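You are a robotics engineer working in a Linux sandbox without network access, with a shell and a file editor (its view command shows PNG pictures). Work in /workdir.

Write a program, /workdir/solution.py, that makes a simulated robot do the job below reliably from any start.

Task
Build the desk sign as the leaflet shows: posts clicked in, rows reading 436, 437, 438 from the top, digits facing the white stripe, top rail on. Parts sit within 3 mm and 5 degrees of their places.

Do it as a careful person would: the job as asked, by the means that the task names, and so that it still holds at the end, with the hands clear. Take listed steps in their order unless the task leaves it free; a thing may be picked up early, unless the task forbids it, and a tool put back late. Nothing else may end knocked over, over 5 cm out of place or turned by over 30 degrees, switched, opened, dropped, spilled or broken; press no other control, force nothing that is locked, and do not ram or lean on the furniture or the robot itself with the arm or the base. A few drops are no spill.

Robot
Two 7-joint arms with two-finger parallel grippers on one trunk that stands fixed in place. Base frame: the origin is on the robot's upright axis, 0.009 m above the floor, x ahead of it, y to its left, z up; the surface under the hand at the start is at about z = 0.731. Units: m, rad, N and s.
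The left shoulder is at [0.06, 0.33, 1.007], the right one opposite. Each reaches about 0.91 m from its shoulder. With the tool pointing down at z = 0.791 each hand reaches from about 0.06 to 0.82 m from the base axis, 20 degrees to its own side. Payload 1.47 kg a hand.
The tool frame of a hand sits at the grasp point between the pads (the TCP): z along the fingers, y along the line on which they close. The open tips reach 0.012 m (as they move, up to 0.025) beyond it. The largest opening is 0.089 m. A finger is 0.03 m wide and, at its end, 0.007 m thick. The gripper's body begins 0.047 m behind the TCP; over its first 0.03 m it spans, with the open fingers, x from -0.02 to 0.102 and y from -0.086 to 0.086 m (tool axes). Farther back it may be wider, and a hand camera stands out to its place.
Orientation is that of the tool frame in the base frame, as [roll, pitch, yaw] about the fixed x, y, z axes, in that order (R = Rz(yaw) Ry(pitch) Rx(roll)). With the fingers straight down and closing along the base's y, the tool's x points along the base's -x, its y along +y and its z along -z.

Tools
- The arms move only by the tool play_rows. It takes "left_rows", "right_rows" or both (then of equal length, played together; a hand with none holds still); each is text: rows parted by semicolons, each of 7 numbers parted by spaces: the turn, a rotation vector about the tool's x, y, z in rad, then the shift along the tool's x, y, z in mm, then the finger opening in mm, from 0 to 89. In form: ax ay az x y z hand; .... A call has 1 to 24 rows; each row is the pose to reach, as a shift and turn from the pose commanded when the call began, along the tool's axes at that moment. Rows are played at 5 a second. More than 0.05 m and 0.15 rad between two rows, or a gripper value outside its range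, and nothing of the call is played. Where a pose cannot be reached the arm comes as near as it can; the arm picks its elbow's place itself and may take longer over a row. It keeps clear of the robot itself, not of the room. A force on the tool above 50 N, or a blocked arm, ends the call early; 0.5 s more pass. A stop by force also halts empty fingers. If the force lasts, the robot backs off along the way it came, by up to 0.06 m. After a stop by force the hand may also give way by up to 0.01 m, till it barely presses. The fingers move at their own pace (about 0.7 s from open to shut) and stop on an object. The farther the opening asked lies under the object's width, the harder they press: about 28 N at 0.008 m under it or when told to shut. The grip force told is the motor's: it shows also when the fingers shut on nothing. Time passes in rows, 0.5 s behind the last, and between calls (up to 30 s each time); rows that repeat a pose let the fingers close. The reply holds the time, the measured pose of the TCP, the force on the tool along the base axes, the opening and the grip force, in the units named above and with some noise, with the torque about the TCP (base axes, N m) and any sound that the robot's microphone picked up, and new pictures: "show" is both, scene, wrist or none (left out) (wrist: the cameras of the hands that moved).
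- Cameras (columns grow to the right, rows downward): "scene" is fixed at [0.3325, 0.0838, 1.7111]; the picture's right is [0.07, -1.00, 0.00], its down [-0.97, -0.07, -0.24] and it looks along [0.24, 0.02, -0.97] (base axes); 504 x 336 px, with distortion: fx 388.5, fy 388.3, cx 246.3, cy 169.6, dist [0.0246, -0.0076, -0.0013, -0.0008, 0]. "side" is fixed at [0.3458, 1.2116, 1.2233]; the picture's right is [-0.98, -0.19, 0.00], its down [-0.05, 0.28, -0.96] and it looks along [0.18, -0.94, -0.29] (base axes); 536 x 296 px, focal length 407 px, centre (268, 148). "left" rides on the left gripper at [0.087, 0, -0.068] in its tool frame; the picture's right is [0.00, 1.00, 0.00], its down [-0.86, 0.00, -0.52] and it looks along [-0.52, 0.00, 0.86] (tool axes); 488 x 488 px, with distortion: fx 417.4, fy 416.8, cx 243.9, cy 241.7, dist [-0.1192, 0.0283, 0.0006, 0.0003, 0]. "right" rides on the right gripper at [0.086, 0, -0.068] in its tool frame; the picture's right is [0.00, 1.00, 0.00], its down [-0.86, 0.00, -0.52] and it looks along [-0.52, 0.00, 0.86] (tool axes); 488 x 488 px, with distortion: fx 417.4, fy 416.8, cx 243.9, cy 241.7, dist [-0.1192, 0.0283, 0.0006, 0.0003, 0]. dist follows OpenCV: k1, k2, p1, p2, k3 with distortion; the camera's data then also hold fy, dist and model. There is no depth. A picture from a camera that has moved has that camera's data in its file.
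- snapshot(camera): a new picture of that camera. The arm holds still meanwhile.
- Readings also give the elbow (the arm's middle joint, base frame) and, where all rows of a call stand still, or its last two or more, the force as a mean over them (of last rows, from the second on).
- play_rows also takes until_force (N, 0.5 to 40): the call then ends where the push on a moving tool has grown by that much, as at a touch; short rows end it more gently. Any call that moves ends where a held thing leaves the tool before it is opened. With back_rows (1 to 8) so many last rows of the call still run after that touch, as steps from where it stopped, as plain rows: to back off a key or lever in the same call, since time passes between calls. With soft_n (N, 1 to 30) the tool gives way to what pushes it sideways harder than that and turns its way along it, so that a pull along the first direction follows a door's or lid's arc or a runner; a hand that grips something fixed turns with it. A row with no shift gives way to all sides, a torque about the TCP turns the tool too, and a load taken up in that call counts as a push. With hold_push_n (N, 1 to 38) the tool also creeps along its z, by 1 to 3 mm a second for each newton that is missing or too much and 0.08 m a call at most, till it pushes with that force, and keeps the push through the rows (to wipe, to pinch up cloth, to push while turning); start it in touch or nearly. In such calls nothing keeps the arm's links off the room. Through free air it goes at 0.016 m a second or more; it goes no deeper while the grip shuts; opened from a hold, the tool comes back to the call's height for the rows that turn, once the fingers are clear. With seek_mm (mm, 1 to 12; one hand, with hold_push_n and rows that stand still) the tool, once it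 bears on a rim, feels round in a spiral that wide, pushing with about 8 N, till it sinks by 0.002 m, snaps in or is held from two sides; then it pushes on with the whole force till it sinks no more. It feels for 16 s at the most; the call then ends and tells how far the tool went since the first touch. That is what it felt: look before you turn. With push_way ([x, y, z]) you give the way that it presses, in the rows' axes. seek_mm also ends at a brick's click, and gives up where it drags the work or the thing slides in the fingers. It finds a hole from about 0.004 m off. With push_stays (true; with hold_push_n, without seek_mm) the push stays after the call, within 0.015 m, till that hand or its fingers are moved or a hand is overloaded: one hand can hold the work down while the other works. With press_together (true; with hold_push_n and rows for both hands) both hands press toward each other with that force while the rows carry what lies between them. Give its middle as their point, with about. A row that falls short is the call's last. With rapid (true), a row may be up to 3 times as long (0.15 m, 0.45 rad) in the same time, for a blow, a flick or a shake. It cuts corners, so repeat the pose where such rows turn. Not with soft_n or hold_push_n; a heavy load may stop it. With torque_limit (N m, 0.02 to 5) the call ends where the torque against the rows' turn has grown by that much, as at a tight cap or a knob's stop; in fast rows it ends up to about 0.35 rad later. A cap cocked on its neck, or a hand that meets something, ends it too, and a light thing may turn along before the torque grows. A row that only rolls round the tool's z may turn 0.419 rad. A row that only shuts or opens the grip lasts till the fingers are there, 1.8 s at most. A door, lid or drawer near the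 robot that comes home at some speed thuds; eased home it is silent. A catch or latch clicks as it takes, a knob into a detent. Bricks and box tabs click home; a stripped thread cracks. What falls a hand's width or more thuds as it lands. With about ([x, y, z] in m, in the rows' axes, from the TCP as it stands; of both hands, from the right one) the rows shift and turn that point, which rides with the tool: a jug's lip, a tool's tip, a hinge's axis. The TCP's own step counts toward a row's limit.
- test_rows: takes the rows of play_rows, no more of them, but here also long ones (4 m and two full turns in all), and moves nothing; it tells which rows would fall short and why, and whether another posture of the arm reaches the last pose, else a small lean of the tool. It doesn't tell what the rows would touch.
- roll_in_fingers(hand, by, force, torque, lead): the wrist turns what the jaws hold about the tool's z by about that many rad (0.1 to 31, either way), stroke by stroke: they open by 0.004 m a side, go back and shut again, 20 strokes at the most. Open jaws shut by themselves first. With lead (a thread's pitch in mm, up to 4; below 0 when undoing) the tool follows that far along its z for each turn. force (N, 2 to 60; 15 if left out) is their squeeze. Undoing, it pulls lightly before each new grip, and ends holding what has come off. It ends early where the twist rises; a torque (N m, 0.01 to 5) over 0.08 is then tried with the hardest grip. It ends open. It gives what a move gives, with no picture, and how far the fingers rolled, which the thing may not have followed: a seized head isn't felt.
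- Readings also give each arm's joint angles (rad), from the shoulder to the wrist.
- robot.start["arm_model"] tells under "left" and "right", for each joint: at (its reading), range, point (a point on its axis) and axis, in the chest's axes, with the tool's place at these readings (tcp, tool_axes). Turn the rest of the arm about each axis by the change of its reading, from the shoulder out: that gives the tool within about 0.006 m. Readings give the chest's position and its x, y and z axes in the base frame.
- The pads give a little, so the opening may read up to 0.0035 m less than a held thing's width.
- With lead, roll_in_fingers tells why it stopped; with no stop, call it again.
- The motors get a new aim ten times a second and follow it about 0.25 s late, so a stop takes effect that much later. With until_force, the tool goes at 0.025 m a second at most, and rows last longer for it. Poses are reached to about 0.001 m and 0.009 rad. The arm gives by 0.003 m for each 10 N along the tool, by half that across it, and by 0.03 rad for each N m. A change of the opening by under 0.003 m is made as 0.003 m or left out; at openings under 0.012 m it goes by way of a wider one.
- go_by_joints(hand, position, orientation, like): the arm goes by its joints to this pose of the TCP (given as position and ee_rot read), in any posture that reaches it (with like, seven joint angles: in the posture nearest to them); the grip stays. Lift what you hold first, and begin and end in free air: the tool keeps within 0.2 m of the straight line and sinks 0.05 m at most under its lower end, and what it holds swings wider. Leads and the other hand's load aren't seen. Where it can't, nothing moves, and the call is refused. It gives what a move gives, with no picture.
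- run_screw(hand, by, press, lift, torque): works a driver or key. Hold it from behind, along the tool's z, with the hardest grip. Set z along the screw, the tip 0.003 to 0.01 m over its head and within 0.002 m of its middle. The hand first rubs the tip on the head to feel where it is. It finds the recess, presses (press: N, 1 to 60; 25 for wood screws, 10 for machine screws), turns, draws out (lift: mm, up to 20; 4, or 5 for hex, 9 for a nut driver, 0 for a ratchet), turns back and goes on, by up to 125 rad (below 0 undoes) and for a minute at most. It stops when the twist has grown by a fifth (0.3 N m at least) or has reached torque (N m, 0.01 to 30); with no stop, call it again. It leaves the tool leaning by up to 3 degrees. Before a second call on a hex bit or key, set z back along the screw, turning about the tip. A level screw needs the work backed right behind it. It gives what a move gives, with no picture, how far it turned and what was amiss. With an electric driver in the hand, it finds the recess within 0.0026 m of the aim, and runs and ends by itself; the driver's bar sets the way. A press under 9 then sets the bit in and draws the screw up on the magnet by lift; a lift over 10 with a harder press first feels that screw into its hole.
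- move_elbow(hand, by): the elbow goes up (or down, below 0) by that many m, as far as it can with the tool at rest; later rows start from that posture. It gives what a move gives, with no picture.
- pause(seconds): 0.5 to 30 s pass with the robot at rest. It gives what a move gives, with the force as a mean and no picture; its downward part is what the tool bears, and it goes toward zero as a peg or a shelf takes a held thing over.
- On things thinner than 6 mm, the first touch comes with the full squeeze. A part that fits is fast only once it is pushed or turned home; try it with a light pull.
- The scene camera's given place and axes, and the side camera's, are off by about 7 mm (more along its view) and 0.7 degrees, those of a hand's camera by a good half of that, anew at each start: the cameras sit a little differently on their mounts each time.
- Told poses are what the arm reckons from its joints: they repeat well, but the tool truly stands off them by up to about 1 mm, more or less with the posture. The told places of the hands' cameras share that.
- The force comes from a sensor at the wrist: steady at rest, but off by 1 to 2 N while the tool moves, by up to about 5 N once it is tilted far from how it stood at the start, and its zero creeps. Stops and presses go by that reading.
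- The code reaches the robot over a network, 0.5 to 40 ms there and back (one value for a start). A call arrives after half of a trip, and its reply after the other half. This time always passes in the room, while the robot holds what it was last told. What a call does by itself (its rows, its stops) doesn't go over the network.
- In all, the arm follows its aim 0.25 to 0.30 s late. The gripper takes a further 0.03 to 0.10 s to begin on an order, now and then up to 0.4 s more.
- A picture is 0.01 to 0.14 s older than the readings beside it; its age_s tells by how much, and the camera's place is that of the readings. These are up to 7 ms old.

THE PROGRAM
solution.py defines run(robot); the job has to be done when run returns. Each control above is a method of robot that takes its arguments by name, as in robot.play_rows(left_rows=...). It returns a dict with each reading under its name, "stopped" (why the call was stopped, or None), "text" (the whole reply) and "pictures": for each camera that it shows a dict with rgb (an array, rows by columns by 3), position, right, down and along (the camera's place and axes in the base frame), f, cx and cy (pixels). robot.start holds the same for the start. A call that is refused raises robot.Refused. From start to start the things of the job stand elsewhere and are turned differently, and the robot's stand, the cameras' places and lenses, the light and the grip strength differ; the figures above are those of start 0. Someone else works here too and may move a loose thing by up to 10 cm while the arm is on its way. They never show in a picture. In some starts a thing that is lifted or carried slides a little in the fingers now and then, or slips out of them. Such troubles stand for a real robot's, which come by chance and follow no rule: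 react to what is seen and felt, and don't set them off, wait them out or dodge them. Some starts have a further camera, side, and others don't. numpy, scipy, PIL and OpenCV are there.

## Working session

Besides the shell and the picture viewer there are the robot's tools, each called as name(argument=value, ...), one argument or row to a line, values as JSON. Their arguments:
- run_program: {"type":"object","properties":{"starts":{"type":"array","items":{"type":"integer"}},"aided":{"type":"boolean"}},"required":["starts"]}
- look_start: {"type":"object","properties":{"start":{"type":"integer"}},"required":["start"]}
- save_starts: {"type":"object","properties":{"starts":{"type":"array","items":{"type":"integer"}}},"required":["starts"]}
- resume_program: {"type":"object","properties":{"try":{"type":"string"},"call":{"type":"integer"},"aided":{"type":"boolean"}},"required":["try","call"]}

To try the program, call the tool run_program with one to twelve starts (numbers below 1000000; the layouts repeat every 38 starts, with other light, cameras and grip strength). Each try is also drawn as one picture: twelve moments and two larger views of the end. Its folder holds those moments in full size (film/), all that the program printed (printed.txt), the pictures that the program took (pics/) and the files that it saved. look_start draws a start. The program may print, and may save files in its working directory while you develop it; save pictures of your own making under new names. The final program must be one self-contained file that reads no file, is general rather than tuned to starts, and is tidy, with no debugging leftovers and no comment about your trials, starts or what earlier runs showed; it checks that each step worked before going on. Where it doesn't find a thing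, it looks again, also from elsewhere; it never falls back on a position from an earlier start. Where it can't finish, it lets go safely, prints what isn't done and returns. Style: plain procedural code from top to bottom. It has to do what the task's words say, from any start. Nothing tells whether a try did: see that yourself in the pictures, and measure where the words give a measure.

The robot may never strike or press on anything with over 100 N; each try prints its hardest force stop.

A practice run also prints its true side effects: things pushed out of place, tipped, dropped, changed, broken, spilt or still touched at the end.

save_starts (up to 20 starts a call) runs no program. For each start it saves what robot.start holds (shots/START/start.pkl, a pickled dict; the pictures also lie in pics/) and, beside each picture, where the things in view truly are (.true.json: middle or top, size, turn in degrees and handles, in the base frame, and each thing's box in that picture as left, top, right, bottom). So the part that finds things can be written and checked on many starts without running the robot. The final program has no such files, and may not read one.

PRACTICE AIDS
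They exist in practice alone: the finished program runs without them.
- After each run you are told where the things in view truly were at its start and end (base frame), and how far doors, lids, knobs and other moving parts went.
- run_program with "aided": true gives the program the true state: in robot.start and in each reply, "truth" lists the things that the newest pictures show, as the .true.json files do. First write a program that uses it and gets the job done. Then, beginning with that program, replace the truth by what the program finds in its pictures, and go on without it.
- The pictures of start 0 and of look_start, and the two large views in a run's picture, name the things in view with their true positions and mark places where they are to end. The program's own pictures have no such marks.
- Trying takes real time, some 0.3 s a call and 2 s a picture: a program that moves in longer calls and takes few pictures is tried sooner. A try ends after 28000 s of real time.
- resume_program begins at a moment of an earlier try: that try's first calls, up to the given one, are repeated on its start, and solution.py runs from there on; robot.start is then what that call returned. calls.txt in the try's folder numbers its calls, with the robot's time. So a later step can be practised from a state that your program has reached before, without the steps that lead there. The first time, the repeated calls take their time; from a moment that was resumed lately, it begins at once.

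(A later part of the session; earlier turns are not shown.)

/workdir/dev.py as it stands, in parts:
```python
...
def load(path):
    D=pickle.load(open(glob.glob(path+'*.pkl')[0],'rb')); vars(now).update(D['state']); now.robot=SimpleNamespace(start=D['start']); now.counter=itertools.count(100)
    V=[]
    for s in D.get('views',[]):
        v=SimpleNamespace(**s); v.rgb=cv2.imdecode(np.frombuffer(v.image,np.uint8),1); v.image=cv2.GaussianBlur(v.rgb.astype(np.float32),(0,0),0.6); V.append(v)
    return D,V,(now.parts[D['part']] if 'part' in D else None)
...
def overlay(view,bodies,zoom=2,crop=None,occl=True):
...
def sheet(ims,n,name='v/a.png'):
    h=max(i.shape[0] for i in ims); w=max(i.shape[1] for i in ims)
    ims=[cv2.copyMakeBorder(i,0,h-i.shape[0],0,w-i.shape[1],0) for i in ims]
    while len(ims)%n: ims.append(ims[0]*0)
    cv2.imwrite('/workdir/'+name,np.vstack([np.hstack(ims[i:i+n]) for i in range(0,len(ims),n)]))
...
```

run_program(
  starts=[14,15,18,19,20,25,33,16],
  aided=true,
)

```text
start 14: the program ran to its end; ended at 647 s after 287 calls; force stops 0; side effects: none; picture: runs/020_start14/film.png
truly, at the start (base frame, m): number four tile middle [0.471, 0.366, 0.771], turned -85.0 degrees; number three tile middle [0.543, 0.434, 0.771], turned -85.0 degrees; number eight tile middle [0.504, -0.056, 0.771], turned -85.0 degrees; number four tile middle [0.553, 0.311, 0.771], turned -85.0 degrees; number three tile middle [0.499, 0.005, 0.771], turned -85.0 degrees; number seven tile middle [0.581, -0.05, 0.771], turned -85.0 degrees; number four tile middle [0.586, -0.111, 0.771], turned -85.0 degrees; number three tile middle [0.476, 0.305, 0.771], turned -85.0 degrees; number six tile middle [0.548, 0.373, 0.771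], turned -85.0 degrees; sign top rail middle [0.437, 0.235, 0.756], turned -78.0 degrees; grooved post middle [0.623, 0.405, 0.827], turned -85.0 degrees; grooved post middle [0.628, 0.342, 0.827], turned -85.0 degrees; grooved post middle [0.656, -0.007, 0.827], turned -85.0 degrees; grooved post middle [0.661, -0.07, 0.827], turned -85.0 degrees; number two tile middle [0.466, 0.428, 0.771], turned -85.0 degrees; number five tile middle [0.577, 0.011, 0.771], turned -85.0 degrees
truly, at the end (base frame, m): number four tile middle [0.604, 0.209, 0.794], turned -94.0 degrees; number three tile middle [0.543, 0.434, 0.771], turned -85.0 degrees; number eight tile middle [0.504, -0.056, 0.771], turned -85.0 degrees; number four tile middle [0.553, 0.311, 0.771], turned -85.0 degrees; number three tile middle [0.623, 0.166, 0.795], turned -86.0 degrees; number seven tile middle [0.619, 0.096, 0.795], turned -85.0 degrees; number four tile middle [0.584, -0.038, 0.78], turned -84.0 degrees; number three tile middle [0.623, 0.166, 0.837], turned -86.0 degrees; number six tile middle [0.548, 0.373, 0.771], turned -85.0 degrees; sign top rail middle [0.554, 0.186, 0.759], turned -78.0 degrees; grooved post middle [0.616, 0.245, 0.834], turned -85.0 degrees; grooved post middle [0.621, 0.192, 0.834], turned -85.0 degrees; grooved post middle [0.625, 0.14, 0.834], turned -87.0 degrees; grooved post middle [0.661, -0.07, 0.827], turned -85.0 degrees; sign parts board middle [0.559, 0.161, 0.753], turned -85.0 degrees; sign foot middle [0.623, 0.166, 0.762], turned -85.0 degrees

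start 15: the program ran to its end; ended at 1112 s after 636 calls; force stops 0; side effects: sign post on the floor; picture: runs/020_start15/film.png
truly, at the start (base frame, m): number four tile middle [0.543, 0.226, 0.776], turned -91.0 degrees; number three tile middle [0.613, 0.278, 0.776], turned -91.0 degrees; number eight tile middle [0.534, -0.145, 0.776], turned -91.0 degrees; number four tile middle [0.61, 0.171, 0.776], turned -91.0 degrees; number three tile middle [0.535, -0.091, 0.776], turned -91.0 degrees; number seven tile middle [0.602, -0.147, 0.776], turned -91.0 degrees; number four tile middle [0.6, -0.201, 0.776], turned -91.0 degrees; number three tile middle [0.542, 0.173, 0.776], turned -91.0 degrees; number six tile middle [0.611, 0.225, 0.776], turned -91.0 degrees; sign top rail middle [0.496, 0.008, 0.764], turned 8.0 degrees; grooved post middle [0.68, 0.246, 0.825], turned -91.0 degrees; grooved post middle [0.678, 0.19, 0.825], turned -91.0 degrees; grooved post middle [0.67, -0.116, 0.825], turned -91.0 degrees; grooved post middle [0.669, -0.172, 0.825], turned -91.0 degrees; number two tile middle [0.545, 0.28, 0.776], turned -91.0 degrees; sign parts board middle [0.602, 0.039, 0.76], turned -91.0 degrees
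truly, at the end (base frame, m): number four tile middle [0.821, -0.28, 0.751], turned -64.0 degrees; number three tile middle [0.613, 0.278, 0.776], turned -91.0 degrees; number eight tile middle [0.534, -0.145, 0.776], turned -91.0 degrees; number four tile middle [0.61, 0.171, 0.776], turned -91.0 degrees; number three tile middle [0.532, -0.091, 0.776], turned -91.0 degrees; number seven tile middle [0.634, -0.276, 0.751], turned 166.0 degrees; number four tile middle [0.6, -0.201, 0.776], turned -91.0 degrees; number three tile middle [0.542, 0.173, 0.776], turned -91.0 degrees; number six tile middle [0.611, 0.225, 0.776], turned -91.0 degrees; sign top rail middle [0.534, 0.014, 0.765], turned 65.0 degrees; grooved post middle [0.227, 0.455, 0.015], turned -65.0 degrees; grooved post middle [0.667, 0.099, 0.785], turned 179.0 degrees; grooved post middle [0.587, -0.06, 0.778], turned 153.0 degrees; grooved post middle [0.656, -0.032, 0.832], turned -91.0 degrees; sign parts board middle [0.602, 0.039, 0.76], turned -91.0 degrees; sign foot middle [0.658, 0.038, 0.768], turned -92.0 degrees
post 1: it does not go in
post 1: it does not go in
post 1: it does not go in
post 1: it does not go in
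post 1: it does not go in
post 1: it does not go in
post 1: it does not go in
post 1: it does not go in
post 1: it does not go in

start 18: the program ran to its end; ended at 603 s after 244 calls; force stops 0; side effects: none; picture: runs/020_start18/film.png
truly, at the start (base frame, m): number four tile middle [0.496, 0.249, 0.765], turned -87.0 degrees; number three tile middle [0.562, 0.307, 0.765], turned -87.0 degrees; number eight tile middle [0.513, -0.13, 0.765], turned -87.0 degrees; number four tile middle [0.567, 0.197, 0.765], turned -87.0 degrees; number three tile middle [0.511, -0.075, 0.765], turned -87.0 degrees; number seven tile middle [0.582, -0.126, 0.765], turned -87.0 degrees; number four tile middle [0.585, -0.181, 0.765], turned -87.0 degrees; number three tile middle [0.498, 0.194, 0.765], turned -87.0 degrees; number six tile middle [0.565, 0.252, 0.765], turned -87.0 degrees; sign top rail middle [0.51, 0.06, 0.754], turned -87.0 degrees; grooved post middle [0.633, 0.279, 0.815], turned -87.0 degrees; grooved post middle [0.635, 0.222, 0.815], turned -87.0 degrees; grooved post middle [0.65, -0.09, 0.815], turned -87.0 degrees; grooved post middle [0.653, -0.147, 0.815], turned -87.0 degrees; number two tile middle [0.493, 0.304, 0.765], turned -87.0 degrees; sign parts board middle [0.569, 0.063, 0.749], turned -87.0 degrees
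truly, at the end (base frame, m): number four tile middle [0.554, 0.327, 0.763], turned -90.0 degrees; number three tile middle [0.566, 0.307, 0.765], turned -87.0 degrees; number eight tile middle [0.514, -0.131, 0.765], turned -87.0 degrees; number four tile middle [0.568, 0.197, 0.765], turned -87.0 degrees; number three tile middle [0.507, -0.075, 0.765], turned -87.0 degrees; number seven tile middle [0.588, 0.082, 0.762], turned 3.0 degrees; number four tile middle [0.585, -0.181, 0.765], turned -87.0 degrees; number three tile middle [0.502, 0.195, 0.765], turned -87.0 degrees; number six tile middle [0.569, 0.252, 0.765], turned -87.0 degrees; sign top rail middle [0.518, 0.056, 0.757], turned -76.0 degrees; grooved post middle [0.623, 0.136, 0.822], turned -88.0 degrees; grooved post middle [0.552, 0.16, 0.754], turned -82.0 degrees; grooved post middle [0.627, 0.042, 0.822], turned -87.0 degrees; grooved post middle [0.553, -0.101, 0.761], turned -88.0 degrees; sign parts board middle [0.569, 0.063, 0.749], turned -87.0 degrees; sign foot middle [0.626, 0.065, 0.757], turned -87.0 degrees

start 19: the program ran to its end; ended at 684 s after 340 calls; force stops 0; side effects: none; picture: runs/020_start19/film.png
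truly, at the start (base frame, m): number four tile middle [0.527, 0.174, 0.772], turned -88.0 degrees; number three tile middle [0.597, 0.233, 0.772], turned -88.0 degrees; number eight tile middle [0.538, -0.217, 0.772], turned -88.0 degrees; number four tile middle [0.6, 0.119, 0.772], turned -88.0 degrees; number three tile middle [0.536, -0.16, 0.772], turned -88.0 degrees; number seven tile middle [0.609, -0.215, 0.772], turned -88.0 degrees; number four tile middle [0.611, -0.272, 0.772], turned -88.0 degrees; number three tile middle [0.529, 0.117, 0.772], turned -88.0 degrees; number six tile middle [0.599, 0.176, 0.772], turned -88.0 degrees; sign top rail middle [0.525, 0.012, 0.76], turned -142.0 degrees; grooved post middle [0.669, 0.202, 0.823], turned -88.0 degrees; grooved post middle [0.671, 0.144, 0.823], turned -88.0 degrees; grooved post middle [0.68, -0.179, 0.823], turned -88.0 degrees; grooved post middle [0.681, -0.238, 0.823], turned -88.0 degrees; number two tile middle [0.526, 0.231, 0.772], turned -88.0 degrees; number five tile middle [0.608, -0.158, 0.772], turned -88.0 degrees
truly, at the end (base frame, m): number four tile middle [0.537, 0.147, 0.77], turned -86.0 degrees; number three tile middle [0.597, 0.233, 0.772], turned -88.0 degrees; number eight tile middle [0.538, -0.217, 0.772], turned -88.0 degrees; number four tile middle [0.6, 0.119, 0.772], turned -88.0 degrees; number three tile middle [0.536, -0.111, 0.772], turned -89.0 degrees; number seven tile middle [0.622, -0.152, 0.772], turned -88.0 degrees; number four tile middle [0.611, -0.272, 0.772], turned -88.0 degrees; number three tile middle [0.525, 0.117, 0.772], turned -88.0 degrees; number six tile middle [0.599, 0.176, 0.772], turned -88.0 degrees; sign top rail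 middle [0.54, -0.045, 0.763], turned 115.0 degrees; grooved post middle [0.656, 0.055, 0.83], turned 90.0 degrees; grooved post middle [0.673, 0.048, 0.781], turned -173.0 degrees; grooved post middle [0.616, -0.006, 0.777], turned 139.0 degrees; grooved post middle [0.66, -0.092, 0.83], turned -89.0 degrees; number five tile middle [0.608, -0.158, 0.772], turned -88.0 degrees; sign parts board middle [0.599, -0.02, 0.755], turned -88.0 degrees
post 1: it does not go in
post 1: it does not go in

start 20: the program ran to its end; ended at 1048 s after 622 calls; force stops 0; side effects: sign post on the floor; picture: runs/020_start20/film.png
truly, at the start (base frame, m): number four tile middle [0.488, 0.23, 0.768], turned -88.0 degrees; number three tile middle [0.563, 0.294, 0.768], turned -88.0 degrees; number eight tile middle [0.502, -0.191, 0.768], turned -88.0 degrees; number four tile middle [0.567, 0.172, 0.768], turned -88.0 degrees; number three tile middle [0.5, -0.13, 0.768], turned -88.0 degrees; number seven tile middle [0.578, -0.188, 0.768], turned -88.0 degrees; number four tile middle [0.58, -0.249, 0.768], turned -88.0 degrees; number three tile middle [0.49, 0.169, 0.768], turned -88.0 degrees; number six tile middle [0.565, 0.233, 0.768], turned -88.0 degrees; sign top rail middle [0.478, 0.019, 0.755], turned -54.0 degrees; grooved post middle [0.641, 0.261, 0.823], turned -88.0 degrees; grooved post middle [0.643, 0.198, 0.823], turned -88.0 degrees; grooved post middle [0.654, -0.149, 0.823], turned -88.0 degrees; grooved post middle [0.656, -0.212, 0.823], turned -88.0 degrees; number five tile middle [0.576, -0.127, 0.768], turned -88.0 degrees; number two tile middle [0.486, 0.291, 0.768], turned -88.0 degrees
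truly, at the end (base frame, m): number four tile middle [0.593, 0.19, 0.755], turned -174.0 degrees; number three tile middle [0.563, 0.294, 0.768], turned -88.0 degrees; number eight tile middle [0.502, -0.191, 0.768], turned -88.0 degrees; number four tile middle [0.563, 0.171, 0.768], turned -88.0 degrees; number three tile middle [0.491, -0.094, 0.776], turned 91.0 degrees; number seven tile middle [0.63, -0.04, 0.773], turned -10.0 degrees; number four tile middle [0.58, -0.249, 0.768], turned -88.0 degrees; number three tile middle [0.49, 0.169, 0.768], turned -88.0 degrees; number six tile middle [0.565, 0.234, 0.768], turned -88.0 degrees; sign top rail middle [0.532, 0.021, 0.755], turned -67.0 degrees; grooved post middle [0.311, 0.253, 0.004], turned 115.0 degrees; grooved post middle [0.626, 0.085, 0.778], turned -175.0 degrees; grooved post middle [0.63, -0.002, 0.831], turned -88.0 degrees; grooved post middle [0.603, -0.165, 0.755], turned -179.0 degrees; sign parts board middle [0.566, 0.022, 0.75], turned -88.0 degrees; sign foot middle [0.63, 0.024, 0.759], turned -88.0 degrees
post 1: it does not go in
post 1: it does not go in
post 1: it does not go in
post 1: it does not go in
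post 1: it does not go in
post 1: it does not go in
post 1: it does not go in
post 1: it does not go in
post 1: it does not go in

start 25: the program ran to its end; ended at 685 s after 311 calls; force stops 0; side effects: none; picture: runs/020_start25/film.png
truly, at the start (base frame, m): number four tile middle [0.546, 0.286, 0.769], turned -88.0 degrees; number three tile middle [0.616, 0.345, 0.769], turned -88.0 degrees; number eight tile middle [0.557, -0.103, 0.769], turned -88.0 degrees; number four tile middle [0.619, 0.232, 0.769], turned -88.0 degrees; number three tile middle [0.556, -0.046, 0.769], turned -88.0 degrees; number seven tile middle [0.628, -0.101, 0.769], turned -88.0 degrees; number four tile middle [0.63, -0.157, 0.769], turned -88.0 degrees; number three tile middle [0.548, 0.23, 0.769], turned -88.0 degrees; number six tile middle [0.617, 0.288, 0.769], turned -88.0 degrees; sign top rail middle [0.62, 0.415, 0.748], turned -167.0 degrees; grooved post middle [0.688, 0.315, 0.821], turned -88.0 degrees; grooved post middle [0.689, 0.256, 0.821], turned -88.0 degrees; grooved post middle [0.698, -0.065, 0.821], turned -88.0 degrees; grooved post middle [0.7, -0.123, 0.821], turned -88.0 degrees; number two tile middle [0.545, 0.343, 0.769], turned -88.0 degrees; sign parts board middle [0.618, 0.094, 0.752], turned -88.0 degrees
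truly, at the end (base frame, m): number four tile middle [0.592, 0.273, 0.757], turned -91.0 degrees; number three tile middle [0.616, 0.345, 0.769], turned -88.0 degrees; number eight tile middle [0.677, 0.047, 0.791], turned -89.0 degrees; number four tile middle [0.619, 0.231, 0.769], turned -88.0 degrees; number three tile middle [0.557, 0.03, 0.753], turned -37.0 degrees; number seven tile middle [0.678, 0.047, 0.83], turned -88.0 degrees; number four tile middle [0.624, -0.142, 0.776], turned -83.0 degrees; number three tile middle [0.548, 0.23, 0.769], turned -88.0 degrees; number six tile middle [0.617, 0.288, 0.769], turned -88.0 degrees; sign top rail middle [0.678, 0.217, 0.768], turned -154.0 degrees; grooved post middle [0.674, 0.168, 0.827], turned -89.0 degrees; grooved post middle [0.597, 0.154, 0.77], turned -84.0 degrees; grooved post middle [0.677, 0.071, 0.827], turned -88.0 degrees; grooved post middle [0.678, 0.022, 0.827], turned -89.0 degrees; number two tile middle [0.545, 0.343, 0.769], turned -88.0 degrees; sign foot middle [0.676, 0.095, 0.761], turned -88.0 degrees

start 33: the program ran to its end; ended at 551 s after 257 calls; force stops 0; side effects: none; picture: runs/020_start33/film.png
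truly, at the start (base frame, m): number four tile middle [0.493, 0.248, 0.763], turned -89.0 degrees; number three tile middle [0.565, 0.308, 0.763], turned -89.0 degrees; number eight tile middle [0.501, -0.154, 0.763], turned -89.0 degrees; number four tile middle [0.567, 0.191, 0.763], turned -89.0 degrees; number three tile middle [0.5, -0.096, 0.763], turned -89.0 degrees; number seven tile middle [0.574, -0.153, 0.763], turned -89.0 degrees; number four tile middle [0.575, -0.211, 0.763], turned -89.0 degrees; number three tile middle [0.494, 0.19, 0.763], turned -89.0 degrees; number six tile middle [0.566, 0.25, 0.763], turned -89.0 degrees; sign top rail middle [0.461, 0.103, 0.751], turned 170.0 degrees; grooved post middle [0.639, 0.276, 0.816], turned -89.0 degrees; grooved post middle [0.64, 0.216, 0.816], turned -89.0 degrees; grooved post middle [0.647, -0.116, 0.816], turned -89.0 degrees; grooved post middle [0.648, -0.177, 0.816], turned -89.0 degrees; number two tile middle [0.491, 0.306, 0.763], turned -89.0 degrees; number five tile middle [0.573, -0.095, 0.763], turned -89.0 degrees
truly, at the end (base frame, m): number four tile middle [0.54, 0.229, 0.751], turned -90.0 degrees; number three tile middle [0.565, 0.308, 0.763], turned -89.0 degrees; number eight tile middle [0.501, -0.154, 0.763], turned -89.0 degrees; number four tile middle [0.567, 0.191, 0.763], turned -89.0 degrees; number three tile middle [0.486, 0.068, 0.754], turned 178.0 degrees; number seven tile middle [0.607, -0.107, 0.746], turned -83.0 degrees; number four tile middle [0.575, -0.211, 0.763], turned -89.0 degrees; number three tile middle [0.494, 0.19, 0.763], turned -89.0 degrees; number six tile middle [0.566, 0.25, 0.763], turned -89.0 degrees; sign top rail middle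 [0.462, 0.103, 0.751], turned 173.0 degrees; grooved post middle [0.624, 0.125, 0.823], turned -88.0 degrees; grooved post middle [0.625, 0.075, 0.823], turned -88.0 degrees; grooved post middle [0.552, -0.012, 0.764], turned -88.0 degrees; grooved post middle [0.627, -0.026, 0.823], turned -89.0 degrees; purple cutting middle [0.48, -0.441, 0.785], turned 171.0 degrees; green cutting middle [0.543, -0.44, 0.785], turned 91.0 degrees
post 4: the board has been moved

start 16: the program ran to its end; ended at 538 s after 221 calls; force stops 0; side effects: none; picture: runs/020_start16/film.png
truly, at the start (base frame, m): number four tile middle [0.584, 0.311, 0.774], turned -90.0 degrees; number three tile middle [0.653, 0.366, 0.774], turned -90.0 degrees; number eight tile middle [0.583, -0.066, 0.774], turned -90.0 degrees; number four tile middle [0.653, 0.256, 0.774], turned -90.0 degrees; number three tile middle [0.583, -0.011, 0.774], turned -90.0 degrees; number seven tile middle [0.652, -0.066, 0.774], turned -90.0 degrees; number four tile middle [0.652, -0.121, 0.774], turned -90.0 degrees; number three tile middle [0.584, 0.257, 0.774], turned -90.0 degrees; number six tile middle [0.653, 0.311, 0.774], turned -90.0 degrees; sign top rail middle [0.547, 0.121, 0.762], turned 160.0 degrees; grooved post middle [0.722, 0.335, 0.824], turned -90.0 degrees; grooved post middle [0.722, 0.278, 0.824], turned -90.0 degrees; grooved post middle [0.721, -0.033, 0.824], turned -90.0 degrees; grooved post middle [0.721, -0.09, 0.824], turned -90.0 degrees; number two tile middle [0.584, 0.366, 0.774], turned -90.0 degrees; filler cap middle [0.562, -0.285, 0.754], turned 90.0 degrees
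truly, at the end (base frame, m): number four tile middle [0.665, -0.028, 0.773], turned 1.0 degrees; number three tile middle [0.653, 0.366, 0.774], turned -90.0 degrees; number eight tile middle [0.583, -0.066, 0.774], turned -90.0 degrees; number four tile middle [0.653, 0.256, 0.774], turned -90.0 degrees; number three tile middle [0.577, 0.079, 0.768], turned -77.0 degrees; number seven tile middle [0.648, -0.066, 0.774], turned -90.0 degrees; number four tile middle [0.652, -0.121, 0.774], turned -90.0 degrees; number three tile middle [0.584, 0.257, 0.774], turned -90.0 degrees; number six tile middle [0.653, 0.311, 0.774], turned -90.0 degrees; sign top rail middle [0.546, 0.121, 0.762], turned 173.0 degrees; grooved post middle [0.705, 0.193, 0.831], turned -91.0 degrees; grooved post middle [0.704, 0.146, 0.831], turned -90.0 degrees; grooved post middle [0.635, 0.079, 0.774], turned 180.0 degrees; grooved post middle [0.76, -0.025, 0.77], turned -69.0 degrees; purple cutting middle [0.551, -0.365, 0.798], turned 170.0 degrees; number two tile middle [0.584, 0.366, 0.774], turned -90.0 degrees
```

```bash
cd /workdir && python - <<'E'
exec(open('dev.py').read())
ims=[]
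for f in sorted(glob.glob('runs/020*/d*_drop.pkl')):
    D,V,part=load(f[:-4])
    if not D['T']: print(f,'none',part.kind); continue
    im=overlay(V[2],[],1,(94,94,394,394)); im=cv2.resize(im,(240,240),interpolation=cv2.INTER_AREA)
    cv2.putText(im,f[14:-9]+' '+part.kind,(2,14),0,0.5,(0,0,255),1); ims.append(im)
sheet(ims,8); print(len(ims))
E
```

```text
38
```

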